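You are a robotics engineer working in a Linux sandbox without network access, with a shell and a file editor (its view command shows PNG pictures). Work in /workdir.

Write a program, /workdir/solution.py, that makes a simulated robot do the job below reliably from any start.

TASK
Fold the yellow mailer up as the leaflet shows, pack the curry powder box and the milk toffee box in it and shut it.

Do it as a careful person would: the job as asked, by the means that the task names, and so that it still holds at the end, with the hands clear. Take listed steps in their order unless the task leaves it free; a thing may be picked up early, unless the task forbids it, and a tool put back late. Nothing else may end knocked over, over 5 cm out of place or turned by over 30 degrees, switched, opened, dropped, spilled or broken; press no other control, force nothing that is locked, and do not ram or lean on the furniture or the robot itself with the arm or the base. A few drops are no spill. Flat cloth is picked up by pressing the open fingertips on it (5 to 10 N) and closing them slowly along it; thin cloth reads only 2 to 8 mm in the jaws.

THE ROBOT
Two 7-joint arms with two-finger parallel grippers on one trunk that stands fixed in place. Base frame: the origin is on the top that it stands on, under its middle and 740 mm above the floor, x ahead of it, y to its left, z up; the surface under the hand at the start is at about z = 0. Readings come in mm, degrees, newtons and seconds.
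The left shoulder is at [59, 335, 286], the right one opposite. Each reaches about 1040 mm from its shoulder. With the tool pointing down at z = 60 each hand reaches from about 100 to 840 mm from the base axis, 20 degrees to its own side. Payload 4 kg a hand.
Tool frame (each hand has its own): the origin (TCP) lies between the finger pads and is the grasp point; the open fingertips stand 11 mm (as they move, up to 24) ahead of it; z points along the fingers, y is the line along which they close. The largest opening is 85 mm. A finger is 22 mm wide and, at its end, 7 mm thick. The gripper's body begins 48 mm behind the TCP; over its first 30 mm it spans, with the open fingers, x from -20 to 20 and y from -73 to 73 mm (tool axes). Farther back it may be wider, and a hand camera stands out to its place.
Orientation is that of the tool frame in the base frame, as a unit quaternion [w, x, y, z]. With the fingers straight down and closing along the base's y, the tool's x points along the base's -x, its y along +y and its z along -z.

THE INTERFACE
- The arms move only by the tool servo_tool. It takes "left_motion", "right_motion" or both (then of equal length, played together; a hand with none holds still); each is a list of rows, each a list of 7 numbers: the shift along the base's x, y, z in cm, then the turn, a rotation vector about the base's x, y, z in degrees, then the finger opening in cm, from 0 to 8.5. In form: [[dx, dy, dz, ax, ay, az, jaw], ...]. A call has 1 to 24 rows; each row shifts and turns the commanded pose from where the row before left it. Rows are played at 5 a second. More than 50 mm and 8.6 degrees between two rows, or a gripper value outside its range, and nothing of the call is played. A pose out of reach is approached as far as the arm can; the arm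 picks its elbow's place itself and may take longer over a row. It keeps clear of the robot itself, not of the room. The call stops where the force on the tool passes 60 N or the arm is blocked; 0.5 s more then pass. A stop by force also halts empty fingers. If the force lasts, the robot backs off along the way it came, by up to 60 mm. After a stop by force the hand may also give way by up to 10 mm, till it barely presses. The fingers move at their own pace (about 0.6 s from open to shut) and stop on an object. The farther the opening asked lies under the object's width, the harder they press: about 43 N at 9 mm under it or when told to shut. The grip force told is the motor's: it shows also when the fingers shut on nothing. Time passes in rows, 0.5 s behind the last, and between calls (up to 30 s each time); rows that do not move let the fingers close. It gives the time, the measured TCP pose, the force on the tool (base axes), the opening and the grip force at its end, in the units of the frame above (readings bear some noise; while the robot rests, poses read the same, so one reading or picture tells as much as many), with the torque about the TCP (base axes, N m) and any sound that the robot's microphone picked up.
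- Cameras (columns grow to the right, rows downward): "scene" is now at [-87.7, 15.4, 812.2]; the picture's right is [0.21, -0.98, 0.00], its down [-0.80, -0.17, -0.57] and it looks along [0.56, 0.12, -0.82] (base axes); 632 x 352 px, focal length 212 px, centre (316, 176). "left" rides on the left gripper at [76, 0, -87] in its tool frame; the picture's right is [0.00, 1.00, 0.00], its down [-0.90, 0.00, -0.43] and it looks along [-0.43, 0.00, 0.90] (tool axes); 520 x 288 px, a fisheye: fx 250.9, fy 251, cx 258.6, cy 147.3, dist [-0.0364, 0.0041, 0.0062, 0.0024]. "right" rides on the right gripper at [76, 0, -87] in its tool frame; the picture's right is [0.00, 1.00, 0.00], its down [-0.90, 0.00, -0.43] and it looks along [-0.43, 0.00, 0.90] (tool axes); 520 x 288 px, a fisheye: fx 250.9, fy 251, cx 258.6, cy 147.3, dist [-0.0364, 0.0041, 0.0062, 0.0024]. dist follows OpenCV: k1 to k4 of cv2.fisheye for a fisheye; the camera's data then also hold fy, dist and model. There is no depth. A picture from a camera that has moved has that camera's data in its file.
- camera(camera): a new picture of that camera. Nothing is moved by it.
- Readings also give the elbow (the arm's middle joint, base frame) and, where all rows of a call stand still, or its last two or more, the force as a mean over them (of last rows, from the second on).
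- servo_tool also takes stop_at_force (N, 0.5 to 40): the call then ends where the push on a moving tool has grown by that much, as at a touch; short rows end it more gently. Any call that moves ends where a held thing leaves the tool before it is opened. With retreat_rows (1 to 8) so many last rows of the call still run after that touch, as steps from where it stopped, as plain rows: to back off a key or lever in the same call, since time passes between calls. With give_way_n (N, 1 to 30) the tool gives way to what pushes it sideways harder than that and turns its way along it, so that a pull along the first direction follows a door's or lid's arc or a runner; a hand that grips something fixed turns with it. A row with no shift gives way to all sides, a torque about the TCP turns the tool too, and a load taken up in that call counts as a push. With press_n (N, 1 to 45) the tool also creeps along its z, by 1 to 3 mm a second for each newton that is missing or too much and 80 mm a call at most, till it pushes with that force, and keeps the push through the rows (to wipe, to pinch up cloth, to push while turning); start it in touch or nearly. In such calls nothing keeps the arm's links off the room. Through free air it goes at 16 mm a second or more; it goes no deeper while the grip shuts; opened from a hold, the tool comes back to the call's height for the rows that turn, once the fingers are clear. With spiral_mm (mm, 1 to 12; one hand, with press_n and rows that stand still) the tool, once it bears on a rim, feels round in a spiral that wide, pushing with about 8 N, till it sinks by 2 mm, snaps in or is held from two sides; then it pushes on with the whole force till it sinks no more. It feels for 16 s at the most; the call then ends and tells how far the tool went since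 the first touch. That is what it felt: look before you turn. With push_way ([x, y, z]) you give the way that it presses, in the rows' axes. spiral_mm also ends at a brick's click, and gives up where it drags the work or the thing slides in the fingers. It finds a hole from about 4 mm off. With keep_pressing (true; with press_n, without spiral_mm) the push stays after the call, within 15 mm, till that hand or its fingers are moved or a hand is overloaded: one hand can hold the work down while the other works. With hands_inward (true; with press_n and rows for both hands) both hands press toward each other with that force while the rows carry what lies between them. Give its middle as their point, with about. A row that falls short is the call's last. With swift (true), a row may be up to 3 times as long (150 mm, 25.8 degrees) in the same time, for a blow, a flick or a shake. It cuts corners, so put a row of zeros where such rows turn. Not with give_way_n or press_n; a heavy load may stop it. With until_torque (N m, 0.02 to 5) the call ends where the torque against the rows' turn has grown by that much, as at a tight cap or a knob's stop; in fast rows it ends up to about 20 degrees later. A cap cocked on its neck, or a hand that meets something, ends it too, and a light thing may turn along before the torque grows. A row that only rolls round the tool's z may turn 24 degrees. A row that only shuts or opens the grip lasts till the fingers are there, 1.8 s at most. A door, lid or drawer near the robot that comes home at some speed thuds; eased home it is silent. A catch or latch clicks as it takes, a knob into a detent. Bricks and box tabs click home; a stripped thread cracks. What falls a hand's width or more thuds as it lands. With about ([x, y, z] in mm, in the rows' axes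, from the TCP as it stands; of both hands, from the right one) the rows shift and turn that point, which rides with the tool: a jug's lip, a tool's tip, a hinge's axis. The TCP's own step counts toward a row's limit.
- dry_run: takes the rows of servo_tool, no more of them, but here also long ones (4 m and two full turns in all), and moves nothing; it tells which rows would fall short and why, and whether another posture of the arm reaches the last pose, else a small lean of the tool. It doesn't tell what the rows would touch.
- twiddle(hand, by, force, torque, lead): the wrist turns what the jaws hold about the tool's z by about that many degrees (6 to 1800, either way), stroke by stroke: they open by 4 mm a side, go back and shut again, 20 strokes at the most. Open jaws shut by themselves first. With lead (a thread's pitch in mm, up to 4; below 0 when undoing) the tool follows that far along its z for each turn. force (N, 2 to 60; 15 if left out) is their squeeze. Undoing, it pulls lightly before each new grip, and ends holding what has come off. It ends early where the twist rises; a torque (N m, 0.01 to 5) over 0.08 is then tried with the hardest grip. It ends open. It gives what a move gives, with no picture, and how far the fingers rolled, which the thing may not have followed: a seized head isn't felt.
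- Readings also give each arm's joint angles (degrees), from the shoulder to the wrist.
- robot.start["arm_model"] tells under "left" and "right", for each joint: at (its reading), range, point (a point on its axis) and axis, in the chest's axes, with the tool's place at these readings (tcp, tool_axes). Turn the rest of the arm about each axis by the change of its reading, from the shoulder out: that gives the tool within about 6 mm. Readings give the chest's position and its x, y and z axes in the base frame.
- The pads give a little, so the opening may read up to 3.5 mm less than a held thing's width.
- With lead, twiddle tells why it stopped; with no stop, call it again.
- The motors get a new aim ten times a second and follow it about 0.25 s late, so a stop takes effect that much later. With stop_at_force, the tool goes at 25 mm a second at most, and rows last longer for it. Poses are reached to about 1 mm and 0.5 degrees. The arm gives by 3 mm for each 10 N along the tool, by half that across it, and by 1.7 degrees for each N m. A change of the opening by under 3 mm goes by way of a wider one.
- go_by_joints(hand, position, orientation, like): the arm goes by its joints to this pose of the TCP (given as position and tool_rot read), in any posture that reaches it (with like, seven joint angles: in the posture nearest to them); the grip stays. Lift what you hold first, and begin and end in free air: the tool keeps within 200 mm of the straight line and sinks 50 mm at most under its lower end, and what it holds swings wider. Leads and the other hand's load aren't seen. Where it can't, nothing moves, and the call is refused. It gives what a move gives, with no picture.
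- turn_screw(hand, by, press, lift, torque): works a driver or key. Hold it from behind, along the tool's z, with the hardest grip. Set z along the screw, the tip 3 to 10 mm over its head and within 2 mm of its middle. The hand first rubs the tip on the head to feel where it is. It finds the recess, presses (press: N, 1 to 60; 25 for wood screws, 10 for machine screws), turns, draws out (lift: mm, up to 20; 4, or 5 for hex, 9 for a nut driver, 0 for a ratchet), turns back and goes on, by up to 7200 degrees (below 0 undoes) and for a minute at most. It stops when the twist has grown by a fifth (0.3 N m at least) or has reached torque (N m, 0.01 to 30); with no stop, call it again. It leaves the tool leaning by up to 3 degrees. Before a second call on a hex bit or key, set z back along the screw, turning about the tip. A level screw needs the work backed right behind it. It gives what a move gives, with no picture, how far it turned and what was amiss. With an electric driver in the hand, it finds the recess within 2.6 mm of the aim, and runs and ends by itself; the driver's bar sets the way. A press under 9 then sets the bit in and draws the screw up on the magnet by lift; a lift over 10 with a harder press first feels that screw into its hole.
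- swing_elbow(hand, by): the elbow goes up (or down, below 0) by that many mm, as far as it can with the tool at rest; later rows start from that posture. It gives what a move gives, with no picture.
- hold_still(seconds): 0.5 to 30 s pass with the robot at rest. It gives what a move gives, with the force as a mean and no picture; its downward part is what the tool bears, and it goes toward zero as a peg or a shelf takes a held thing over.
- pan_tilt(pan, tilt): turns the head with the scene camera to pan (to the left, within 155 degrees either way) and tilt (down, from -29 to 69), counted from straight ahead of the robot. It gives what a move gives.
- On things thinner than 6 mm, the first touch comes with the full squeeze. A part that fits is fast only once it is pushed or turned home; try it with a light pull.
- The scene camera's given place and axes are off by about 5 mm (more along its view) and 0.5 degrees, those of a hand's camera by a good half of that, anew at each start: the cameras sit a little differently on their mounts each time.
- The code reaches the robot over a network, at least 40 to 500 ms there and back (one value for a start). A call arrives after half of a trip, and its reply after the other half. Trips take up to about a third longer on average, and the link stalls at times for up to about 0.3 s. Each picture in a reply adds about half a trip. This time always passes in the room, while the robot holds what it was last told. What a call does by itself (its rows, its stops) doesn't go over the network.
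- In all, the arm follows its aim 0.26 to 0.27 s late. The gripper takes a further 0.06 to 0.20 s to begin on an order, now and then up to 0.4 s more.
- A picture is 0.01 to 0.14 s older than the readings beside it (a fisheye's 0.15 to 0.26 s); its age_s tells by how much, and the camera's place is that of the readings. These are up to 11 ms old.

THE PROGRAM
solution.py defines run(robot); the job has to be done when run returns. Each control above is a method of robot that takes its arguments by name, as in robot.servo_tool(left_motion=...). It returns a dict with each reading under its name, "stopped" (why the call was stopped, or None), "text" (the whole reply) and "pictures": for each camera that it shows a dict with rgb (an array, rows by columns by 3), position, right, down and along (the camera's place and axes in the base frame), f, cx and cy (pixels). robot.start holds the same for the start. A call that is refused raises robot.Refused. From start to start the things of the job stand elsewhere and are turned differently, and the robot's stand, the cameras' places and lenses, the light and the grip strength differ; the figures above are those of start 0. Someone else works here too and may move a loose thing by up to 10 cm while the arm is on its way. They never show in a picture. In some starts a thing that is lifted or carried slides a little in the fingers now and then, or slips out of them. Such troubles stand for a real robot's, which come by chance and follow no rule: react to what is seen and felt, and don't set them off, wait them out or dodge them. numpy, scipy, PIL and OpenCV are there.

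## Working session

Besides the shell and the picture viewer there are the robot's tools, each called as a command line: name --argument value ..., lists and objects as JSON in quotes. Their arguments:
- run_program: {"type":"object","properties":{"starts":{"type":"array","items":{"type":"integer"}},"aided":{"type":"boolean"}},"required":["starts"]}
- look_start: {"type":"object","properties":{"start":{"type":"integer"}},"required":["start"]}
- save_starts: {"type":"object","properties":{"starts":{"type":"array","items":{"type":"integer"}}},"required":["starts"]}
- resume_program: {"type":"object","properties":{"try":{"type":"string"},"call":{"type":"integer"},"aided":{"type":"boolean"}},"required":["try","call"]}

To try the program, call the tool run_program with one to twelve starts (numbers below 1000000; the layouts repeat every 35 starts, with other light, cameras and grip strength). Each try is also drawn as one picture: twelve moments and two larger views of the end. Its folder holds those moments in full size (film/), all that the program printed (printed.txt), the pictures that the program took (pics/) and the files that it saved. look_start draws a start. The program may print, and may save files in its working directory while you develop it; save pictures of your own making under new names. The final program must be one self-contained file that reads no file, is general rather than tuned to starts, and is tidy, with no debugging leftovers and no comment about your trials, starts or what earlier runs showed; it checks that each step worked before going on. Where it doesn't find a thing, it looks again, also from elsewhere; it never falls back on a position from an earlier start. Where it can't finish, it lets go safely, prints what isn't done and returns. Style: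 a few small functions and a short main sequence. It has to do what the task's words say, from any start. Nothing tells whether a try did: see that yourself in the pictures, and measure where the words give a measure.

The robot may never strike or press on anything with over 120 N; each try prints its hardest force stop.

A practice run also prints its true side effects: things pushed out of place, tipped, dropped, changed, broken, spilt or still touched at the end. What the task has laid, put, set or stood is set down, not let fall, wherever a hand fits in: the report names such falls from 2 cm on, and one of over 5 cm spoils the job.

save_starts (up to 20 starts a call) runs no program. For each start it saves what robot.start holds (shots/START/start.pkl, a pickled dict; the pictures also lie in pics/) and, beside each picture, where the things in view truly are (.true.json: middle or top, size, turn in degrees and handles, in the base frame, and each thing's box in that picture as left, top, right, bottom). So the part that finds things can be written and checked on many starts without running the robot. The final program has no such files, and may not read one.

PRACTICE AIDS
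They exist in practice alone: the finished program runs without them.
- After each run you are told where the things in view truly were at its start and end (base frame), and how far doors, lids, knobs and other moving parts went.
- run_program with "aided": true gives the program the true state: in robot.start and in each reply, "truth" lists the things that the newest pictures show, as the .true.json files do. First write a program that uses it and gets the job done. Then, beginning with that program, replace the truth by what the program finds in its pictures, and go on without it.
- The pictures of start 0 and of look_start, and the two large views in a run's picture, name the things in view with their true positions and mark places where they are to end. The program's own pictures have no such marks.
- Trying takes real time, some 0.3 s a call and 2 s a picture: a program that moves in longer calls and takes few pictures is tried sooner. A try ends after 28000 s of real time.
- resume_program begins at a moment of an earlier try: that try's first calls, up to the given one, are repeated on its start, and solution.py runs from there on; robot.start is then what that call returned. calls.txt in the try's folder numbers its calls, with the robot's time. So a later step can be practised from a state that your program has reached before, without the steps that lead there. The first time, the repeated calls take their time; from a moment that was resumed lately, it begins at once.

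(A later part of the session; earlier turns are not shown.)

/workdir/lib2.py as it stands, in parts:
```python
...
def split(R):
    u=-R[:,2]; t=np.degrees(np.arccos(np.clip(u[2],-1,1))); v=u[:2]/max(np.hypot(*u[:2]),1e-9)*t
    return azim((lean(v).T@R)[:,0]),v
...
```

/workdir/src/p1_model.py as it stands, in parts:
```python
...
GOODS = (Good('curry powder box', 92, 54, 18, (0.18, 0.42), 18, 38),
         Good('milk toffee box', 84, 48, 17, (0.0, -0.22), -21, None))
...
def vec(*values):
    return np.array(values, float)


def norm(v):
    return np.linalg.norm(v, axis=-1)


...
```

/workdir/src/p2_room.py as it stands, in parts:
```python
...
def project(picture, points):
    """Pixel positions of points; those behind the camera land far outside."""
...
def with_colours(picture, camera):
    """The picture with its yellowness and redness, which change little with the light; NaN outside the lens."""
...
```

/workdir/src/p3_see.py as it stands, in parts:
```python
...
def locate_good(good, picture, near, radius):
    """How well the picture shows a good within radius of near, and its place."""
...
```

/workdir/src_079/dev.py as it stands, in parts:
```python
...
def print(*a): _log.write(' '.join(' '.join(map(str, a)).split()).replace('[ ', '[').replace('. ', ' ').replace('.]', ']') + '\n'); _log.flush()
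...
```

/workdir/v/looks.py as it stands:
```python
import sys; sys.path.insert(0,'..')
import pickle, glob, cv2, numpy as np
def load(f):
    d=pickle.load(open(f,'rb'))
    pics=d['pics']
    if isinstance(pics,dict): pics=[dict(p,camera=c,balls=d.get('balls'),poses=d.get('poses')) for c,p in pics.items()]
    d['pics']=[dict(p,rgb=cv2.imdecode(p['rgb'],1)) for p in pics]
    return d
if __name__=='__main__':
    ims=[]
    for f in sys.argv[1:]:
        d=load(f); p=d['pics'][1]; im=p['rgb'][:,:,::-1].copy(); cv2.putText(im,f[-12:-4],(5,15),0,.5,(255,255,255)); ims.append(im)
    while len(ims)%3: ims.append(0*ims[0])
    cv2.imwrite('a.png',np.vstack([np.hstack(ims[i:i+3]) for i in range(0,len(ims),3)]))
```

run_program --starts '[1,2,5,7,10,11,13,15,18,22,31,32]' --aided true

```text
start 1: the program ran to its end; ended at 29 s after 16 calls; force stops 0; side effects: none; picture: runs/080_start1/film.png
truly, at the start (base frame, mm): yellow mailer middle [209.0, 39.0, 2.0], turned 96.0 degrees; curry powder box middle [188.0, -357.0, 9.0], turned 165.0 degrees; yellow mailer inside top [205.0, 38.0, 3.0], turned 96.0 degrees; milk toffee box middle [214.0, 454.0, 9.0], turned 40.0 degrees; yellow mailer left front ear middle [300.0, -59.0, 2.0], turned to -0.0 degrees (shut 90.0, open 0.0); yellow mailer right front ear middle [277.0, 155.0, 2.0], turned to -0.0 degrees (shut 90.0, open 0.0); yellow mailer front wall middle [290.0, 48.0, 2.0], turned to 0.0 degrees (shut 90.0, open 0.0); yellow mailer left outer wall middle [221.0, -79.0, 2.0], turned to -0.0 degrees (shut 90.0, open 0.0); yellow mailer left wall top middle [225.0, -113.0, 2.0], turned to -0.0 degrees (shut 90.0, open 0.0); yellow mailer left inner wall middle [229.0, -146.0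, 2.0], turned to -0.0 degrees (shut 90.0, open 0.0); yellow mailer right inner wall middle [188.0, 224.0, 2.0], turned to -0.0 degrees (shut 90.0, open 0.0); yellow mailer right wall top middle [192.0, 191.0, 2.0], turned to -0.0 degrees (shut 90.0, open 0.0); yellow mailer right outer wall middle [196.0, 157.0, 2.0], turned to -0.0 degrees (shut 90.0, open 0.0); yellow mailer left back ear middle [140.0, -77.0, 2.0], turned to 0.0 degrees (shut 90.0, open 0.0); yellow mailer back wall middle [127.0, 30.0, 2.0], turned to -0.0 degrees (shut 90.0, open 0.0)
truly, at the end (base frame, mm): yellow mailer middle [209.0, 39.0, 2.0], turned 96.0 degrees; curry powder box middle [188.0, -357.0, 9.0], turned 165.0 degrees; yellow mailer inside top [205.0, 38.0, 3.0], turned 96.0 degrees; milk toffee box middle [214.0, 454.0, 9.0], turned 40.0 degrees; steel barrel middle [110.0, 600.0, 35.0], turned 90.0 degrees; brass die middle [110.0, 710.0, 11.0], turned 90.0 degrees; ring cradle middle [230.0, 660.0, 7.0], turned 94.0 degrees; dough roll middle [-5.0, 700.0, 32.0], turned 90.0 degrees; dough saucer middle [-5.0, 700.0, 3.0], turned 90.0 degrees; press stand middle [70.0, 900.0, 103.0], turned 90.0 degrees
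truly, parts that move: yellow mailer left front ear turns from 90 (shut) to 0 (open) degrees: -0 at the start, -0 to -0 on the way, -0 at the end; yellow mailer right front ear turns from 90 (shut) to 0 (open) degrees: -0 at the start, -0 to -0 on the way, -0 at the end; yellow mailer front wall turns from 90 (shut) to 0 (open) degrees: 0 at the start, 0 to 0 on the way, 0 at the end; yellow mailer left outer wall turns from 90 (shut) to 0 (open) degrees: -0 at the start, -0 to -0 on the way, -0 at the end; yellow mailer left wall top turns from 90 (shut) to 0 (open) degrees: -0 at the start, -0 to -0 on the way, -0 at the end; yellow mailer left inner wall turns from 90 (shut) to 0 (open) degrees: -0 at the start, -0 to -0 on the way, -0 at the end; yellow mailer right inner wall turns from 90 (shut) to 0 (open) degrees: -0 at the start, -0 to -0 on the way, -0 at the end; yellow mailer right wall top turns from 90 (shut) to 0 (open) degrees: -0 at the start, -0 to -0 on the way, -0 at the end

start 2: the program ran to its end; ended at 27 s after 14 calls; force stops 0; side effects: none; picture: runs/080_start2/film.png
truly, at the start (base frame, mm): yellow mailer middle [494.0, 417.0, 2.0], turned 62.0 degrees; curry powder box middle [858.0, 375.0, 9.0], turned 176.0 degrees; yellow mailer inside top [490.0, 419.0, 3.0], turned 62.0 degrees; milk toffee box middle [304.0, 313.0, 9.0], turned -95.0 degrees; leaflet middle [530.0, 46.0, 133.0], turned 180.0 degrees; yellow mailer lid middle [351.0, 494.0, 2.0], turned to -0.0 degrees (shut 90.0, open 0.0); yellow mailer back wall middle [421.0, 456.0, 2.0], turned to -0.0 degrees (shut 90.0, open 0.0); yellow mailer right lid wing middle [398.0, 582.0, 2.0], turned to 0.0 degrees (shut 90.0, open 0.0); yellow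 mailer tuck flap middle [283.0, 530.0, 2.0], turned to -0.0 degrees (shut 90.0, open 0.0); leaflet middle [530.0, -162.0, 133.0], turned 0.0 degrees; yellow mailer right back ear middle [474.0, 550.0, 2.0], turned to 0.0 degrees (shut 90.0, open 0.0); yellow mailer left inner wall middle [405.0, 253.0, 2.0], turned to -0.0 degrees (shut 90.0, open 0.0); yellow mailer left lid wing middle [303.0, 407.0, 2.0], turned to 0.0 degrees (shut 90.0, open 0.0); yellow mailer left back ear middle [372.0, 361.0, 2.0], turned to 0.0 degrees (shut 90.0, open 0.0); yellow mailer left wall top middle [421.0, 282.0, 2.0], turned to -0.0 degrees (shut 90.0, open 0.0); yellow mailer right outer wall middle [550.0, 522.0, 2.0], turned to -0.0 degrees (shut 90.0, open 0.0)
truly, at the end (base frame, mm): yellow mailer middle [494.0, 417.0, 2.0], turned 62.0 degrees; curry powder box middle [858.0, 375.0, 9.0], turned 176.0 degrees; yellow mailer inside top [490.0, 419.0, 3.0], turned 62.0 degrees; milk toffee box middle [304.0, 313.0, 9.0], turned -95.0 degrees; wide pierced sleeve middle [195.0, -455.0, 38.0], turned 0.0 degrees; yellow mailer tuck flap middle [283.0, 530.0, 2.0], turned to -0.0 degrees (shut 90.0, open 0.0); yellow mailer right lid wing middle [398.0, 582.0, 2.0], turned to 0.0 degrees (shut 90.0, open 0.0); yellow mailer lid middle [351.0, 494.0, 2.0], turned to -0.0 degrees (shut 90.0, open 0.0)
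truly, parts that move: yellow mailer lid turns from 90 (shut) to 0 (open) degrees: -0 at the start, -0 to -0 on the way, -0 at the end; yellow mailer back wall turns from 90 (shut) to 0 (open) degrees: -0 at the start, -0 to -0 on the way, -0 at the end; yellow mailer right lid wing turns from 90 (shut) to 0 (open) degrees: 0 at the start, 0 to 0 on the way, 0 at the end; yellow mailer tuck flap turns from 90 (shut) to 0 (open) degrees: -0 at the start, -0 to -0 on the way, -0 at the end; yellow mailer right back ear turns from 90 (shut) to 0 (open) degrees: 0 at the start, 0 to 0 on the way, 0 at the end; yellow mailer left inner wall turns from 90 (shut) to 0 (open) degrees: -0 at the start, -0 to -0 on the way, -0 at the end; yellow mailer left lid wing turns from 90 (shut) to 0 (open) degrees: 0 at the start, 0 to 0 on the way, 0 at the end; yellow mailer left back ear turns from 90 (shut) to 0 (open) degrees: 0 at the start, 0 to 0 on the way, 0 at the end

start 5: the program ran to its end; ended at 29 s after 15 calls; force stops 0; side effects: none; picture: runs/080_start5/film.png
truly, at the start (base frame, mm): yellow mailer middle [491.0, 438.0, 2.0], turned -176.0 degrees; curry powder box middle [904.0, 441.0, 9.0], turned -110.0 degrees; yellow mailer inside top [492.0, 434.0, 3.0], turned -176.0 degrees; milk toffee box middle [230.0, 393.0, 9.0], turned 71.0 degrees; leaflet middle [530.0, 46.0, 133.0], turned 180.0 degrees; yellow mailer front wall middle [486.0, 519.0, 2.0], turned to 0.0 degrees (shut 90.0, open 0.0); yellow mailer right front ear middle [379.0, 511.0, 2.0], turned to -0.0 degrees (shut 90.0, open 0.0); yellow mailer left front ear middle [593.0, 525.0, 2.0], turned to -0.0 degrees (shut 90.0, open 0.0); yellow mailer right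 outer wall middle [373.0, 430.0, 2.0], turned to -0.0 degrees (shut 90.0, open 0.0); yellow mailer left outer wall middle [610.0, 445.0, 2.0], turned to -0.0 degrees (shut 90.0, open 0.0); yellow mailer back wall middle [497.0, 356.0, 2.0], turned to -0.0 degrees (shut 90.0, open 0.0); yellow mailer right wall top middle [339.0, 428.0, 2.0], turned to -0.0 degrees (shut 90.0, open 0.0); yellow mailer left wall top middle [644.0, 447.0, 2.0], turned to -0.0 degrees (shut 90.0, open 0.0); yellow mailer right back ear middle [389.0, 350.0, 2.0], turned to 0.0 degrees (shut 90.0, open 0.0); yellow mailer left back ear middle [604.0, 364.0, 2.0], turned to 0.0 degrees (shut 90.0, open 0.0); yellow mailer right inner wall middle [306.0, 426.0, 2.0], turned to -0.0 degrees (shut 90.0, open 0.0)
truly, at the end (base frame, mm): yellow mailer middle [491.0, 438.0, 2.0], turned -176.0 degrees; curry powder box middle [904.0, 441.0, 9.0], turned -110.0 degrees; yellow mailer inside top [492.0, 434.0, 3.0], turned -176.0 degrees; milk toffee box middle [230.0, 393.0, 9.0], turned 71.0 degrees; wide pierced sleeve middle [195.0, -455.0, 38.0], turned 0.0 degrees; yellow mailer right front ear middle [379.0, 511.0, 2.0], turned to -0.0 degrees (shut 90.0, open 0.0)
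truly, parts that move: yellow mailer front wall turns from 90 (shut) to 0 (open) degrees: 0 at the start, 0 to 0 on the way, 0 at the end; yellow mailer right front ear turns from 90 (shut) to 0 (open) degrees: -0 at the start, -0 to -0 on the way, -0 at the end; yellow mailer left front ear turns from 90 (shut) to 0 (open) degrees: -0 at the start, -0 to -0 on the way, -0 at the end; yellow mailer right outer wall turns from 90 (shut) to 0 (open) degrees: -0 at the start, -0 to -0 on the way, -0 at the end; yellow mailer left outer wall turns from 90 (shut) to 0 (open) degrees: -0 at the start, -0 to -0 on the way, -0 at the end; yellow mailer back wall turns from 90 (shut) to 0 (open) degrees: -0 at the start, -0 to -0 on the way, -0 at the end; yellow mailer right wall top turns from 90 (shut) to 0 (open) degrees: -0 at the start, -0 to -0 on the way, -0 at the end; yellow mailer left wall top turns from 90 (shut) to 0 (open) degrees: -0 at the start, -0 to -0 on the way, -0 at the end

start 7: the program ran to its end; ended at 30 s after 15 calls; force stops 0; side effects: none; picture: runs/080_start7/film.png
truly, at the start (base frame, mm): yellow mailer middle [468.0, 426.0, 2.0], turned -179.0 degrees; curry powder box middle [834.0, 400.0, 9.0], turned -84.0 degrees; yellow mailer inside top [469.0, 422.0, 3.0], turned -179.0 degrees; milk toffee box middle [274.0, 319.0, 9.0], turned -6.0 degrees; leaflet middle [530.0, 46.0, 133.0], turned 180.0 degrees; yellow mailer front wall middle [468.0, 507.0, 2.0], turned to 0.0 degrees (shut 90.0, open 0.0); yellow mailer right front ear middle [360.0, 505.0, 2.0], turned to -0.0 degrees (shut 90.0, open 0.0); leaflet middle [530.0, -162.0, 133.0], turned 0.0 degrees; yellow mailer left front ear middle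 [575.0, 507.0, 2.0], turned to -0.0 degrees (shut 90.0, open 0.0); yellow mailer tuck flap middle [471.0, 187.0, 2.0], turned to -0.0 degrees (shut 90.0, open 0.0); yellow mailer right outer wall middle [349.0, 425.0, 2.0], turned to -0.0 degrees (shut 90.0, open 0.0); yellow mailer right wall top middle [316.0, 424.0, 2.0], turned to -0.0 degrees (shut 90.0, open 0.0); yellow mailer right lid wing middle [371.0, 262.0, 2.0], turned to 0.0 degrees (shut 90.0, open 0.0); yellow mailer right inner wall middle [283.0, 424.0, 2.0], turned to -0.0 degrees (shut 90.0, open 0.0); yellow mailer left outer wall middle [587.0, 427.0, 2.0], turned to -0.0 degrees (shut 90.0, open 0.0); yellow mailer lid middle [470.0, 263.0, 2.0], turned to -0.0 degrees (shut 90.0, open 0.0)
truly, at the end (base frame, mm): yellow mailer middle [468.0, 426.0, 2.0], turned -179.0 degrees; curry powder box middle [834.0, 400.0, 9.0], turned -84.0 degrees; yellow mailer inside top [469.0, 422.0, 3.0], turned -179.0 degrees; milk toffee box middle [274.0, 319.0, 9.0], turned -6.0 degrees; wide pierced sleeve middle [195.0, -455.0, 38.0], turned 0.0 degrees; yellow mailer right front ear middle [360.0, 505.0, 2.0], turned to -0.0 degrees (shut 90.0, open 0.0); yellow mailer right inner wall middle [283.0, 424.0, 2.0], turned to -0.0 degrees (shut 90.0, open 0.0)
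truly, parts that move: yellow mailer front wall turns from 90 (shut) to 0 (open) degrees: 0 at the start, 0 to 0 on the way, 0 at the end; yellow mailer right front ear turns from 90 (shut) to 0 (open) degrees: -0 at the start, -0 to -0 on the way, -0 at the end; yellow mailer left front ear turns from 90 (shut) to 0 (open) degrees: -0 at the start, -0 to -0 on the way, -0 at the end; yellow mailer tuck flap turns from 90 (shut) to 0 (open) degrees: -0 at the start, -0 to -0 on the way, -0 at the end; yellow mailer right outer wall turns from 90 (shut) to 0 (open) degrees: -0 at the start, -0 to -0 on the way, -0 at the end; yellow mailer right wall top turns from 90 (shut) to 0 (open) degrees: -0 at the start, -0 to -0 on the way, -0 at the end; yellow mailer right lid wing turns from 90 (shut) to 0 (open) degrees: 0 at the start, 0 to 0 on the way, 0 at the end; yellow mailer right inner wall turns from 90 (shut) to 0 (open) degrees: -0 at the start, -0 to -0 on the way, -0 at the end

start 10: the program ran to its end; ended at 27 s after 14 calls; force stops 0; side effects: none; picture: runs/080_start10/film.png
truly, at the start (base frame, mm): yellow mailer middle [502.0, 420.0, 2.0], turned -175.0 degrees; curry powder box middle [901.0, 486.0, 9.0], turned 138.0 degrees; yellow mailer inside top [502.0, 417.0, 3.0], turned -175.0 degrees; milk toffee box middle [261.0, 271.0, 9.0], turned 94.0 degrees; leaflet middle [530.0, 46.0, 133.0], turned 180.0 degrees; yellow mailer tuck flap middle [522.0, 182.0, 2.0], turned to -0.0 degrees (shut 90.0, open 0.0); yellow mailer right lid wing middle [416.0, 250.0, 2.0], turned to 0.0 degrees (shut 90.0, open 0.0); yellow mailer lid middle [515.0, 259.0, 2.0], turned to -0.0 degrees (shut 90.0, open 0.0); leaflet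 middle [530.0, -162.0, 133.0], turned 0.0 degrees; yellow mailer right front ear middle [388.0, 492.0, 2.0], turned to -0.0 degrees (shut 90.0, open 0.0); yellow mailer front wall middle [495.0, 502.0, 2.0], turned to 0.0 degrees (shut 90.0, open 0.0); yellow mailer left lid wing middle [614.0, 267.0, 2.0], turned to 0.0 degrees (shut 90.0, open 0.0); yellow mailer right back ear middle [401.0, 331.0, 2.0], turned to 0.0 degrees (shut 90.0, open 0.0); yellow mailer back wall middle [509.0, 339.0, 2.0], turned to -0.0 degrees (shut 90.0, open 0.0); yellow mailer left front ear middle [602.0, 510.0, 2.0], turned to -0.0 degrees (shut 90.0, open 0.0); yellow mailer right outer wall middle [383.0, 411.0, 2.0], turned to -0.0 degrees (shut 90.0, open 0.0)
truly, at the end (base frame, mm): yellow mailer middle [502.0, 420.0, 2.0], turned -175.0 degrees; curry powder box middle [901.0, 486.0, 9.0], turned 138.0 degrees; yellow mailer inside top [502.0, 417.0, 3.0], turned -175.0 degrees; milk toffee box middle [261.0, 271.0, 9.0], turned 94.0 degrees; wide pierced sleeve middle [195.0, -455.0, 38.0], turned 0.0 degrees
truly, parts that move: yellow mailer tuck flap turns from 90 (shut) to 0 (open) degrees: -0 at the start, -0 to -0 on the way, -0 at the end; yellow mailer right lid wing turns from 90 (shut) to 0 (open) degrees: 0 at the start, 0 to 0 on the way, 0 at the end; yellow mailer lid turns from 90 (shut) to 0 (open) degrees: -0 at the start, -0 to -0 on the way, -0 at the end; yellow mailer right front ear turns from 90 (shut) to 0 (open) degrees: -0 at the start, -0 to -0 on the way, -0 at the end; yellow mailer front wall turns from 90 (shut) to 0 (open) degrees: 0 at the start, 0 to 0 on the way, 0 at the end; yellow mailer left lid wing turns from 90 (shut) to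 0 (open) degrees: 0 at the start, 0 to 0 on the way, 0 at the end; yellow mailer right back ear turns from 90 (shut) to 0 (open) degrees: 0 at the start, 0 to 0 on the way, 0 at the end; yellow mailer back wall turns from 90 (shut) to 0 (open) degrees: -0 at the start, -0 to -0 on the way, -0 at the end

start 11: the program ran to its end; ended at 30 s after 15 calls; force stops 0; side effects: none; picture: runs/080_start11/film.png
truly, at the start (base frame, mm): yellow mailer middle [519.0, 473.0, 2.0], turned -171.0 degrees; curry powder box middle [830.0, 377.0, 9.0], turned 27.0 degrees; yellow mailer inside top [520.0, 469.0, 3.0], turned -171.0 degrees; milk toffee box middle [328.0, 256.0, 9.0], turned -27.0 degrees; yellow mailer front wall middle [506.0, 553.0, 2.0], turned to 0.0 degrees (shut 90.0, open 0.0); yellow mailer left front ear middle [612.0, 570.0, 2.0], turned to -0.0 degrees (shut 90.0, open 0.0); yellow mailer right front ear middle [400.0, 535.0, 2.0], turned to -0.0 degrees (shut 90.0, open 0.0); leaflet middle [530.0, 46.0, 133.0], turned -180.0 degrees; yellow mailer left outer wall middle [636.0, 492.0, 2.0], turned to -0.0 degrees (shut 90.0, open 0.0); yellow mailer right outer wall middle [401.0, 454.0, 2.0], turned to -0.0 degrees (shut 90.0, open 0.0); yellow mailer back wall middle [532.0, 392.0, 2.0], turned to -0.0 degrees (shut 90.0, open 0.0); yellow mailer left wall top middle [670.0, 497.0, 2.0], turned to -0.0 degrees (shut 90.0, open 0.0); yellow mailer right wall top middle [368.0, 448.0, 2.0], turned to -0.0 degrees (shut 90.0, open 0.0); yellow mailer left back ear middle [638.0, 411.0, 2.0], turned to 0.0 degrees (shut 90.0, open 0.0); yellow mailer right back ear middle [426.0, 376.0, 2.0], turned to 0.0 degrees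 (shut 90.0, open 0.0); yellow mailer left inner wall middle [702.0, 503.0, 2.0], turned to -0.0 degrees (shut 90.0, open 0.0)
truly, at the end (base frame, mm): yellow mailer middle [519.0, 473.0, 2.0], turned -171.0 degrees; curry powder box middle [830.0, 377.0, 9.0], turned 27.0 degrees; yellow mailer inside top [520.0, 469.0, 3.0], turned -171.0 degrees; milk toffee box middle [328.0, 256.0, 9.0], turned -27.0 degrees; wide pierced sleeve middle [195.0, -455.0, 38.0], turned 0.0 degrees; yellow mailer right front ear middle [400.0, 535.0, 2.0], turned to -0.0 degrees (shut 90.0, open 0.0)
truly, parts that move: yellow mailer front wall turns from 90 (shut) to 0 (open) degrees: 0 at the start, 0 to 0 on the way, 0 at the end; yellow mailer left front ear turns from 90 (shut) to 0 (open) degrees: -0 at the start, -0 to -0 on the way, -0 at the end; yellow mailer right front ear turns from 90 (shut) to 0 (open) degrees: -0 at the start, -0 to -0 on the way, -0 at the end; yellow mailer left outer wall turns from 90 (shut) to 0 (open) degrees: -0 at the start, -0 to -0 on the way, -0 at the end; yellow mailer right outer wall turns from 90 (shut) to 0 (open) degrees: -0 at the start, -0 to -0 on the way, -0 at the end; yellow mailer back wall turns from 90 (shut) to 0 (open) degrees: -0 at the start, -0 to -0 on the way, -0 at the end; yellow mailer left wall top turns from 90 (shut) to 0 (open) degrees: -0 at the start, -0 to -0 on the way, -0 at the end; yellow mailer right wall top turns from 90 (shut) to 0 (open) degrees: -0 at the start, -0 to -0 on the way, -0 at the end

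start 13: the program ran to its end; ended at 30 s after 15 calls; force stops 0; side effects: none; picture: runs/080_start13/film.png
truly, at the start (base frame, mm): yellow mailer middle [208.0, 60.0, 2.0], turned 88.0 degrees; curry powder box middle [192.0, -253.0, 9.0], turned 26.0 degrees; yellow mailer inside top [204.0, 60.0, 3.0], turned 88.0 degrees; milk toffee box middle [4.0, 233.0, 9.0], turned -176.0 degrees; yellow mailer left front ear middle [284.0, -51.0, 2.0], turned to -0.0 degrees (shut 90.0, open 0.0); yellow mailer front wall middle [289.0, 57.0, 2.0], turned to 0.0 degrees (shut 90.0, open 0.0); yellow mailer left outer wall middle [203.0, -59.0, 2.0], turned to -0.0 degrees (shut 90.0, open 0.0); yellow mailer left wall top middle [202.0, -93.0, 2.0], turned to -0.0 degrees (shut 90.0, open 0.0); yellow mailer left inner wall middle [201.0, -126.0, 2.0], turned to -0.0 degrees (shut 90.0, open 0.0); yellow mailer right front ear middle [292.0, 164.0, 2.0], turned to -0.0 degrees (shut 90.0, open 0.0); yellow mailer left back ear middle [123.0, -45.0, 2.0], turned to 0.0 degrees (shut 90.0, open 0.0); yellow mailer right inner wall middle [214.0, 245.0, 2.0], turned to -0.0 degrees (shut 90.0, open 0.0); yellow mailer right outer wall middle [212.0, 179.0, 2.0], turned to -0.0 degrees (shut 90.0, open 0.0); yellow mailer right wall top middle [213.0, 212.0, 2.0], turned to -0.0 degrees (shut 90.0, open 0.0); yellow mailer back wall middle [126.0, 63.0, 2.0], turned to -0.0 degrees (shut 90.0, open 0.0)
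truly, at the end (base frame, mm): yellow mailer middle [208.0, 60.0, 2.0], turned 88.0 degrees; curry powder box middle [192.0, -253.0, 9.0], turned 26.0 degrees; yellow mailer inside top [204.0, 60.0, 3.0], turned 88.0 degrees; milk toffee box middle [4.0, 233.0, 9.0], turned -176.0 degrees; steel barrel middle [110.0, 600.0, 35.0], turned 90.0 degrees; brass die middle [110.0, 710.0, 11.0], turned 90.0 degrees; ring cradle middle [230.0, 660.0, 7.0], turned 94.0 degrees; dough roll middle [-5.0, 700.0, 32.0], turned 90.0 degrees; dough saucer middle [-5.0, 700.0, 3.0], turned 90.0 degrees; press stand middle [70.0, 900.0, 103.0], turned 90.0 degrees
truly, parts that move: yellow mailer left front ear turns from 90 (shut) to 0 (open) degrees: -0 at the start, -0 to -0 on the way, -0 at the end; yellow mailer front wall turns from 90 (shut) to 0 (open) degrees: 0 at the start, 0 to 0 on the way, 0 at the end; yellow mailer left outer wall turns from 90 (shut) to 0 (open) degrees: -0 at the start, -0 to -0 on the way, -0 at the end; yellow mailer left wall top turns from 90 (shut) to 0 (open) degrees: -0 at the start, -0 to -0 on the way, -0 at the end; yellow mailer left inner wall turns from 90 (shut) to 0 (open) degrees: -0 at the start, -0 to -0 on the way, -0 at the end; yellow mailer right front ear turns from 90 (shut) to 0 (open) degrees: -0 at the start, -0 to -0 on the way, -0 at the end; yellow mailer left back ear turns from 90 (shut) to 0 (open) degrees: 0 at the start, 0 to 0 on the way, 0 at the end; yellow mailer right inner wall turns from 90 (shut) to 0 (open) degrees: -0 at the start, -0 to -0 on the way, -0 at the end

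start 15: the program ran to its end; ended at 28 s after 14 calls; force stops 0; side effects: none; picture: runs/080_start15/film.png
truly, at the start (base frame, mm): yellow mailer middle [92.0, -134.0, 2.0], turned -90.0 degrees; curry powder box middle [230.0, 150.0, 9.0], turned -115.0 degrees; yellow mailer inside top [96.0, -134.0, 3.0], turned -90.0 degrees; milk toffee box middle [201.0, -301.0, 9.0], turned -126.0 degrees; leaflet middle [454.0, -70.0, 133.0], turned -90.0 degrees; yellow mailer tuck flap middle [332.0, -135.0, 2.0], turned to -0.0 degrees (shut 90.0, open 0.0); yellow mailer left lid wing middle [255.0, -35.0, 2.0], turned to 0.0 degrees (shut 90.0, open 0.0); yellow mailer lid middle [255.0, -134.0, 2.0], turned to -0.0 degrees (shut 90.0, open 0.0); yellow mailer left back ear middle [173.0, -27.0, 2.0], turned to 0.0 degrees (shut 90.0, open 0.0); yellow mailer back wall middle [175.0, -134.0, 2.0], turned to -0.0 degrees (shut 90.0, open 0.0); yellow mailer right lid wing middle [255.0, -234.0, 2.0], turned to 0.0 degrees (shut 90.0, open 0.0); leaflet middle [661.0, -70.0, 133.0], turned 90.0 degrees; dough roll middle [255.0, -750.0, 32.0], turned -90.0 degrees; yellow mailer right back ear middle [173.0, -242.0, 2.0], turned to 0.0 degrees (shut 90.0, open 0.0); yellow mailer left outer wall middle [93.0, -15.0, 2.0], turned to -0.0 degrees (shut 90.0, open 0.0); yellow mailer left wall top middle [93.0, 19.0, 2.0], turned to -0.0 degrees (shut 90.0, open 0.0)
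truly, at the end (base frame, mm): yellow mailer middle [92.0, -134.0, 2.0], turned -90.0 degrees; curry powder box middle [230.0, 150.0, 9.0], turned -115.0 degrees; yellow mailer inside top [96.0, -134.0, 3.0], turned -90.0 degrees; milk toffee box middle [201.0, -301.0, 9.0], turned -126.0 degrees; steel barrel middle [140.0, -650.0, 35.0], turned -90.0 degrees; dough roll middle [255.0, -750.0, 32.0], turned -90.0 degrees; brass die middle [140.0, -760.0, 11.0], turned -90.0 degrees; ring cradle middle [20.0, -710.0, 7.0], turned -86.0 degrees; dough saucer middle [255.0, -750.0, 3.0], turned -90.0 degrees; press stand middle [180.0, -950.0, 103.0], turned -90.0 degrees
truly, parts that move: yellow mailer tuck flap turns from 90 (shut) to 0 (open) degrees: -0 at the start, -0 to -0 on the way, -0 at the end; yellow mailer left lid wing turns from 90 (shut) to 0 (open) degrees: 0 at the start, 0 to 0 on the way, 0 at the end; yellow mailer lid turns from 90 (shut) to 0 (open) degrees: -0 at the start, -0 to -0 on the way, -0 at the end; yellow mailer left back ear turns from 90 (shut) to 0 (open) degrees: 0 at the start, 0 to 0 on the way, 0 at the end; yellow mailer back wall turns from 90 (shut) to 0 (open) degrees: -0 at the start, -0 to -0 on the way, -0 at the end; yellow mailer right lid wing turns from 90 (shut) to 0 (open) degrees: 0 at the start, 0 to 0 on the way, 0 at the end; yellow mailer right back ear turns from 90 (shut) to 0 (open) degrees: 0 at the start, 0 to 0 on the way, 0 at the end; yellow mailer left outer wall turns from 90 (shut) to 0 (open) degrees: -0 at the start, -0 to -0 on the way, -0 at the end

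start 18: the program ran to its end; ended at 30 s after 15 calls; force stops 0; side effects: none; picture: runs/080_start18/film.png
truly, at the start (base frame, mm): yellow mailer middle [178.0, 22.0, 2.0], turned 64.0 degrees; curry powder box middle [-2.0, -220.0, 9.0], turned -34.0 degrees; yellow mailer inside top [174.0, 23.0, 3.0], turned 64.0 degrees; milk toffee box middle [243.0, 423.0, 9.0], turned -20.0 degrees; yellow mailer front wall middle [251.0, -14.0, 2.0], turned to 0.0 degrees (shut 90.0, open 0.0); yellow mailer right front ear middle [297.0, 84.0, 2.0], turned to -0.0 degrees (shut 90.0, open 0.0); yellow mailer left front ear middle [204.0, -110.0, 2.0], turned to -0.0 degrees (shut 90.0, open 0.0); yellow mailer right outer wall middle [229.0, 129.0, 2.0], turned to -0.0 degrees (shut 90.0, open 0.0); yellow mailer right wall top middle [244.0, 159.0, 2.0], turned to -0.0 degrees (shut 90.0, open 0.0); yellow mailer left outer wall middle [126.0, -86.0, 2.0], turned to -0.0 degrees (shut 90.0, open 0.0); yellow mailer right inner wall middle [258.0, 189.0, 2.0], turned to -0.0 degrees (shut 90.0, open 0.0); yellow mailer left wall top middle [111.0, -116.0, 2.0], turned to -0.0 degrees (shut 90.0, open 0.0); yellow mailer back wall middle [104.0, 57.0, 2.0], turned to -0.0 degrees (shut 90.0, open 0.0); yellow mailer right back ear middle [152.0, 153.0, 2.0], turned to 0.0 degrees (shut 90.0, open 0.0); yellow mailer left inner wall middle [97.0, -146.0, 2.0], turned to -0.0 degrees (shut 90.0, open 0.0)
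truly, at the end (base frame, mm): yellow mailer middle [178.0, 22.0, 2.0], turned 64.0 degrees; curry powder box middle [-2.0, -220.0, 9.0], turned -34.0 degrees; yellow mailer inside top [174.0, 23.0, 3.0], turned 64.0 degrees; milk toffee box middle [243.0, 423.0, 9.0], turned -20.0 degrees; steel barrel middle [110.0, 600.0, 35.0], turned 90.0 degrees; brass die middle [110.0, 710.0, 11.0], turned 90.0 degrees; ring cradle middle [230.0, 660.0, 7.0], turned 94.0 degrees; dough roll middle [-5.0, 700.0, 32.0], turned 90.0 degrees; dough saucer middle [-5.0, 700.0, 3.0], turned 90.0 degrees; press stand middle [70.0, 900.0, 103.0], turned 90.0 degrees
truly, parts that move: yellow mailer front wall turns from 90 (shut) to 0 (open) degrees: 0 at the start, 0 to 0 on the way, 0 at the end; yellow mailer right front ear turns from 90 (shut) to 0 (open) degrees: -0 at the start, -0 to -0 on the way, -0 at the end; yellow mailer left front ear turns from 90 (shut) to 0 (open) degrees: -0 at the start, -0 to -0 on the way, -0 at the end; yellow mailer right outer wall turns from 90 (shut) to 0 (open) degrees: -0 at the start, -0 to -0 on the way, -0 at the end; yellow mailer right wall top turns from 90 (shut) to 0 (open) degrees: -0 at the start, -0 to -0 on the way, -0 at the end; yellow mailer left outer wall turns from 90 (shut) to 0 (open) degrees: -0 at the start, -0 to -0 on the way, -0 at the end; yellow mailer right inner wall turns from 90 (shut) to 0 (open) degrees: -0 at the start, -0 to -0 on the way, -0 at the end; yellow mailer left wall top turns from 90 (shut) to 0 (open) degrees: -0 at the start, -0 to -0 on the way, -0 at the end

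start 22: the program ran to its end; ended at 29 s after 15 calls; force stops 0; side effects: none; picture: runs/080_start22/film.png
truly, at the start (base frame, mm): yellow mailer middle [504.0, 444.0, 2.0], turned -170.0 degrees; curry powder box middle [847.0, 288.0, 9.0], turned 12.0 degrees; yellow mailer inside top [504.0, 440.0, 3.0], turned -170.0 degrees; milk toffee box middle [271.0, 282.0, 9.0], turned -29.0 degrees; leaflet middle [530.0, 46.0, 133.0], turned 180.0 degrees; yellow mailer right outer wall middle [386.0, 424.0, 2.0], turned to -0.0 degrees (shut 90.0, open 0.0); yellow mailer right front ear middle [384.0, 505.0, 2.0], turned to -0.0 degrees (shut 90.0, open 0.0); yellow mailer right wall top middle [353.0, 418.0, 2.0], turned to -0.0 degrees (shut 90.0, open 0.0); yellow mailer right inner wall middle [321.0, 413.0, 2.0], turned to -0.0 degrees (shut 90.0, open 0.0); yellow mailer right back ear middle [411.0, 346.0, 2.0], turned to 0.0 degrees (shut 90.0, open 0.0); yellow mailer front wall middle [490.0, 524.0, 2.0], turned to 0.0 degrees (shut 90.0, open 0.0); leaflet middle [530.0, -162.0, 133.0], turned 0.0 degrees; yellow mailer back wall middle [518.0, 363.0, 2.0], turned to -0.0 degrees (shut 90.0, open 0.0); yellow mailer right lid wing middle [433.0, 267.0, 2.0], turned to 0.0 degrees (shut 90.0, open 0.0); yellow mailer left front ear middle [596.0, 541.0, 2.0], turned to -0.0 degrees (shut 90.0, open 0.0); yellow mailer lid middle [531.0, 283.0, 2.0], turned to -0.0 degrees (shut 90.0, open 0.0)
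truly, at the end (base frame, mm): yellow mailer middle [504.0, 444.0, 2.0], turned -170.0 degrees; curry powder box middle [847.0, 288.0, 9.0], turned 12.0 degrees; yellow mailer inside top [504.0, 440.0, 3.0], turned -170.0 degrees; milk toffee box middle [271.0, 282.0, 9.0], turned -29.0 degrees; wide pierced sleeve middle [195.0, -455.0, 38.0], turned 0.0 degrees
truly, parts that move: yellow mailer right outer wall turns from 90 (shut) to 0 (open) degrees: -0 at the start, -0 to -0 on the way, -0 at the end; yellow mailer right front ear turns from 90 (shut) to 0 (open) degrees: -0 at the start, -0 to -0 on the way, -0 at the end; yellow mailer right wall top turns from 90 (shut) to 0 (open) degrees: -0 at the start, -0 to -0 on the way, -0 at the end; yellow mailer right inner wall turns from 90 (shut) to 0 (open) degrees: -0 at the start, -0 to -0 on the way, -0 at the end; yellow mailer right back ear turns from 90 (shut) to 0 (open) degrees: 0 at the start, 0 to 0 on the way, 0 at the end; yellow mailer front wall turns from 90 (shut) to 0 (open) degrees: 0 at the start, 0 to 0 on the way, 0 at the end; yellow mailer back wall turns from 90 (shut) to 0 (open) degrees: -0 at the start, -0 to -0 on the way, -0 at the end; yellow mailer right lid wing turns from 90 (shut) to 0 (open) degrees: 0 at the start, 0 to 0 on the way, 0 at the end

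start 31: the program ran to its end; ended at 30 s after 15 calls; force stops 0; side effects: none; picture: runs/080_start31/film.png
truly, at the start (base frame, mm): yellow mailer middle [587.0, 476.0, 2.0], turned -170.0 degrees; curry powder box middle [886.0, 273.0, 9.0], turned 13.0 degrees; yellow mailer inside top [588.0, 472.0, 3.0], turned -170.0 degrees; milk toffee box middle [200.0, 439.0, 9.0], turned 46.0 degrees; yellow mailer right inner wall middle [404.0, 444.0, 2.0], turned to -0.0 degrees (shut 90.0, open 0.0); yellow mailer right wall top middle [436.0, 450.0, 2.0], turned to -0.0 degrees (shut 90.0, open 0.0); yellow mailer right outer wall middle [470.0, 456.0, 2.0], turned to -0.0 degrees (shut 90.0, open 0.0); yellow mailer right front ear middle [467.0, 537.0, 2.0], turned to -0.0 degrees (shut 90.0, open 0.0); leaflet middle [572.0, 69.0, 133.0], turned -176.0 degrees; yellow mailer right back ear middle [495.0, 378.0, 2.0], turned to 0.0 degrees (shut 90.0, open 0.0); yellow mailer front wall middle [573.0, 557.0, 2.0], turned to 0.0 degrees (shut 90.0, open 0.0); leaflet middle [530.0, -162.0, 133.0], turned 0.0 degrees; yellow mailer right lid wing middle [517.0, 299.0, 2.0], turned to 0.0 degrees (shut 90.0, open 0.0); yellow mailer back wall middle [601.0, 395.0, 2.0], turned to -0.0 degrees (shut 90.0, open 0.0); yellow mailer lid middle [615.0, 316.0, 2.0], turned to -0.0 degrees (shut 90.0, open 0.0); yellow mailer left front ear middle [679.0, 574.0, 2.0], turned to -0.0 degrees (shut 90.0, open 0.0)
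truly, at the end (base frame, mm): yellow mailer middle [587.0, 476.0, 2.0], turned -170.0 degrees; curry powder box middle [886.0, 273.0, 9.0], turned 13.0 degrees; yellow mailer inside top [588.0, 472.0, 3.0], turned -170.0 degrees; milk toffee box middle [200.0, 439.0, 9.0], turned 46.0 degrees; wide pierced sleeve middle [195.0, -455.0, 38.0], turned 0.0 degrees
truly, parts that move: yellow mailer right inner wall turns from 90 (shut) to 0 (open) degrees: -0 at the start, -0 to -0 on the way, -0 at the end; yellow mailer right wall top turns from 90 (shut) to 0 (open) degrees: -0 at the start, -0 to -0 on the way, -0 at the end; yellow mailer right outer wall turns from 90 (shut) to 0 (open) degrees: -0 at the start, -0 to -0 on the way, -0 at the end; yellow mailer right front ear turns from 90 (shut) to 0 (open) degrees: -0 at the start, -0 to -0 on the way, -0 at the end; yellow mailer right back ear turns from 90 (shut) to 0 (open) degrees: 0 at the start, 0 to 0 on the way, 0 at the end; yellow mailer front wall turns from 90 (shut) to 0 (open) degrees: 0 at the start, 0 to 0 on the way, 0 at the end; yellow mailer right lid wing turns from 90 (shut) to 0 (open) degrees: 0 at the start, 0 to 0 on the way, 0 at the end; yellow mailer back wall turns from 90 (shut) to 0 (open) degrees: -0 at the start, -0 to -0 on the way, -0 at the end

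start 32: the program ran to its end; ended at 28 s after 15 calls; force stops 0; side effects: none; picture: runs/080_start32/film.png
truly, at the start (base frame, mm): yellow mailer middle [184.0, -144.0, 2.0], turned 74.0 degrees; curry powder box middle [259.0, -370.0, 9.0], turned -33.0 degrees; yellow mailer inside top [180.0, -143.0, 3.0], turned 74.0 degrees; milk toffee box middle [20.0, 140.0, 9.0], turned -16.0 degrees; yellow mailer right front ear middle [291.0, -63.0, 2.0], turned to -0.0 degrees (shut 90.0, open 0.0); yellow mailer front wall middle [263.0, -166.0, 2.0], turned to 0.0 degrees (shut 90.0, open 0.0); yellow mailer right wall top middle [225.0, 3.0, 2.0], turned to -0.0 degrees (shut 90.0, open 0.0); yellow mailer right outer wall middle [216.0, -30.0, 2.0], turned to -0.0 degrees (shut 90.0, open 0.0); yellow mailer right inner wall middle [234.0, 34.0, 2.0], turned to -0.0 degrees (shut 90.0, open 0.0); yellow mailer left front ear middle [233.0, -270.0, 2.0], turned to -0.0 degrees (shut 90.0, open 0.0)
truly, at the end (base frame, mm): yellow mailer middle [184.0, -144.0, 2.0], turned 74.0 degrees; curry powder box middle [259.0, -370.0, 9.0], turned -33.0 degrees; yellow mailer inside top [180.0, -143.0, 3.0], turned 74.0 degrees; milk toffee box middle [20.0, 140.0, 9.0], turned -16.0 degrees; brass die middle [110.0, 610.0, 11.0], turned 90.0 degrees; press stand middle [70.0, 800.0, 103.0], turned 90.0 degrees; dough roll middle [-5.0, 600.0, 32.0], turned 90.0 degrees; steel barrel middle [110.0, 500.0, 35.0], turned 90.0 degrees; ring cradle middle [230.0, 560.0, 7.0], turned 94.0 degrees; dough saucer middle [-5.0, 600.0, 3.0], turned 90.0 degrees; leaflet middle [-179.0, 800.0, 133.0], turned 90.0 degrees
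truly, parts that move: yellow mailer right front ear turns from 90 (shut) to 0 (open) degrees: -0 at the start, -0 to -0 on the way, -0 at the end; yellow mailer front wall turns from 90 (shut) to 0 (open) degrees: 0 at the start, 0 to 0 on the way, 0 at the end; yellow mailer right wall top turns from 90 (shut) to 0 (open) degrees: -0 at the start, -0 to -0 on the way, -0 at the end; yellow mailer right outer wall turns from 90 (shut) to 0 (open) degrees: -0 at the start, -0 to -0 on the way, -0 at the end; yellow mailer right inner wall turns from 90 (shut) to 0 (open) degrees: -0 at the start, -0 to -0 on the way, -0 at the end; yellow mailer left front ear turns from 90 (shut) to 0 (open) degrees: -0 at the start, -0 to -0 on the way, -0 at the end
```

```bash
cd /workdir/v; cat > es.py <<'E'
from ev import *
np.set_printoptions(precision=1)
fs=sorted(glob.glob('../runs/080*/survey.pkl'))+[f'../runs/{r}/survey.pkl' for r in '074_start3 077_start12 079_start19 079_start24 079_start25 079_start4'.split()]
ims=[]
for f in fs:
    d=pickle.load(open(f,'rb')); P=[with_colours(dict(p,rgb=cv2.imdecode(p['rgb'],1)),p['camera']) for p in d['pics']]; o=f[8:-11]; row=[]
    for g in GOODS:
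        t=d['goods'][g.name]; o+=' | '+g.name[0]
        for p in P[1:]:
            sc,pl=locate_good(g,p,vec(400,0),800); e=norm(pl[:2]-t[:2]); o+=' %.2f'%sc+('*%.0f'%e if e<50 else '')
        for p in (P[3],P[4] if t[1]>0 else P[5]):
            uv=project(p,np.r_[t[:2],10]); row.append(cv2.resize(cv2.getRectSubPix(p['rgb'][:,:,::-1].copy(),(44,36),(float(uv[0]),float(uv[1]))),None,fx=3,fy=3,interpolation=cv2.INTER_NEAREST))
    print(o); ims.append(np.hstack(row))
cv2.imwrite('a.png',np.vstack([np.hstack(ims[i:i+3]) for i in range(0,18,3)]))
E
python es.py
```

```text
080_start1 | c 0.32*4 0.00 0.44*11 0.00 0.56*0 | m 0.07 0.20 0.28 0.50*4 0.02
080_start10 | c 0.00 0.35*18 0.34*14 0.04 0.04 | m 0.37*4 0.36*7 0.38*5 0.24*3 0.33
080_start11 | c 0.38*14 0.24*25 0.21*24 0.34*26 0.02 | m 0.47*14 0.29 0.27 0.04 0.39
080_start13 | c 0.46*9 0.11*13 0.45*8 0.00 0.51*6 | m 0.05 0.44*9 0.51*9 0.09 0.00
080_start15 | c 0.59*5 0.47*11 0.44*7 0.55*11 0.00 | m 0.27 0.28 0.30*12 0.24 0.28
080_start18 | c 0.65*15 0.03 0.67*14 0.00 0.17*15 | m 0.07 0.26*15 0.50*20 0.38*7 0.01
080_start2 | c 0.47*7 0.27*16 0.30*6 0.21*33 0.02 | m 0.51*7 0.30 0.32*3 0.19 0.38
080_start22 | c 0.01 0.18*11 0.19*14 0.37*31 0.01 | m 0.29 0.37*6 0.40*7 0.21*12 0.42
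080_start31 | c 0.00 0.14*31 0.14*21 0.30*32 0.00 | m 0.34 0.33 0.37*15 0.58*3 0.42
080_start32 | c 0.26*5 0.30*18 0.33*12 0.11 0.35*8 | m 0.42*6 0.43 0.41 0.25 0.01
080_start5 | c 0.02 0.40*11 0.40*13 0.05*26 0.04 | m 0.29 0.35*1 0.42*4 0.44*8 0.34
080_start7 | c 0.02 0.40*31 0.40*19 0.38*15 0.02 | m 0.23 0.40*16 0.45*11 0.23*2 0.37
074_start3 | c 0.42*27 0.35*26 0.34*34 0.14*6 0.07 | m 0.43*10 0.29 0.27 0.23*3 0.31
077_start12 | c 0.02 0.30*16 0.30*18 0.24*30 0.02 | m 0.34*10 0.45*12 0.47*11 0.41*12 0.38
079_start19 | c 0.07 0.41*2 0.49*4 0.55*3 0.17 | m 0.41 0.40 0.42*4 0.29 0.28
079_start24 | c 0.50*4 0.17*4 0.49*3 0.00 0.00*28 | m 0.10*14 0.15 0.23 0.25*14 0.01
079_start25 | c 0.54*18 0.37*10 0.36*5 0.40*16 0.08 | m 0.27 0.29 0.24*9 0.41*5 0.35
079_start4 | c 0.01 0.34*25 0.36*3 0.02 0.02 | m 0.30 0.46*9 0.51*6 0.47*3 0.37
```

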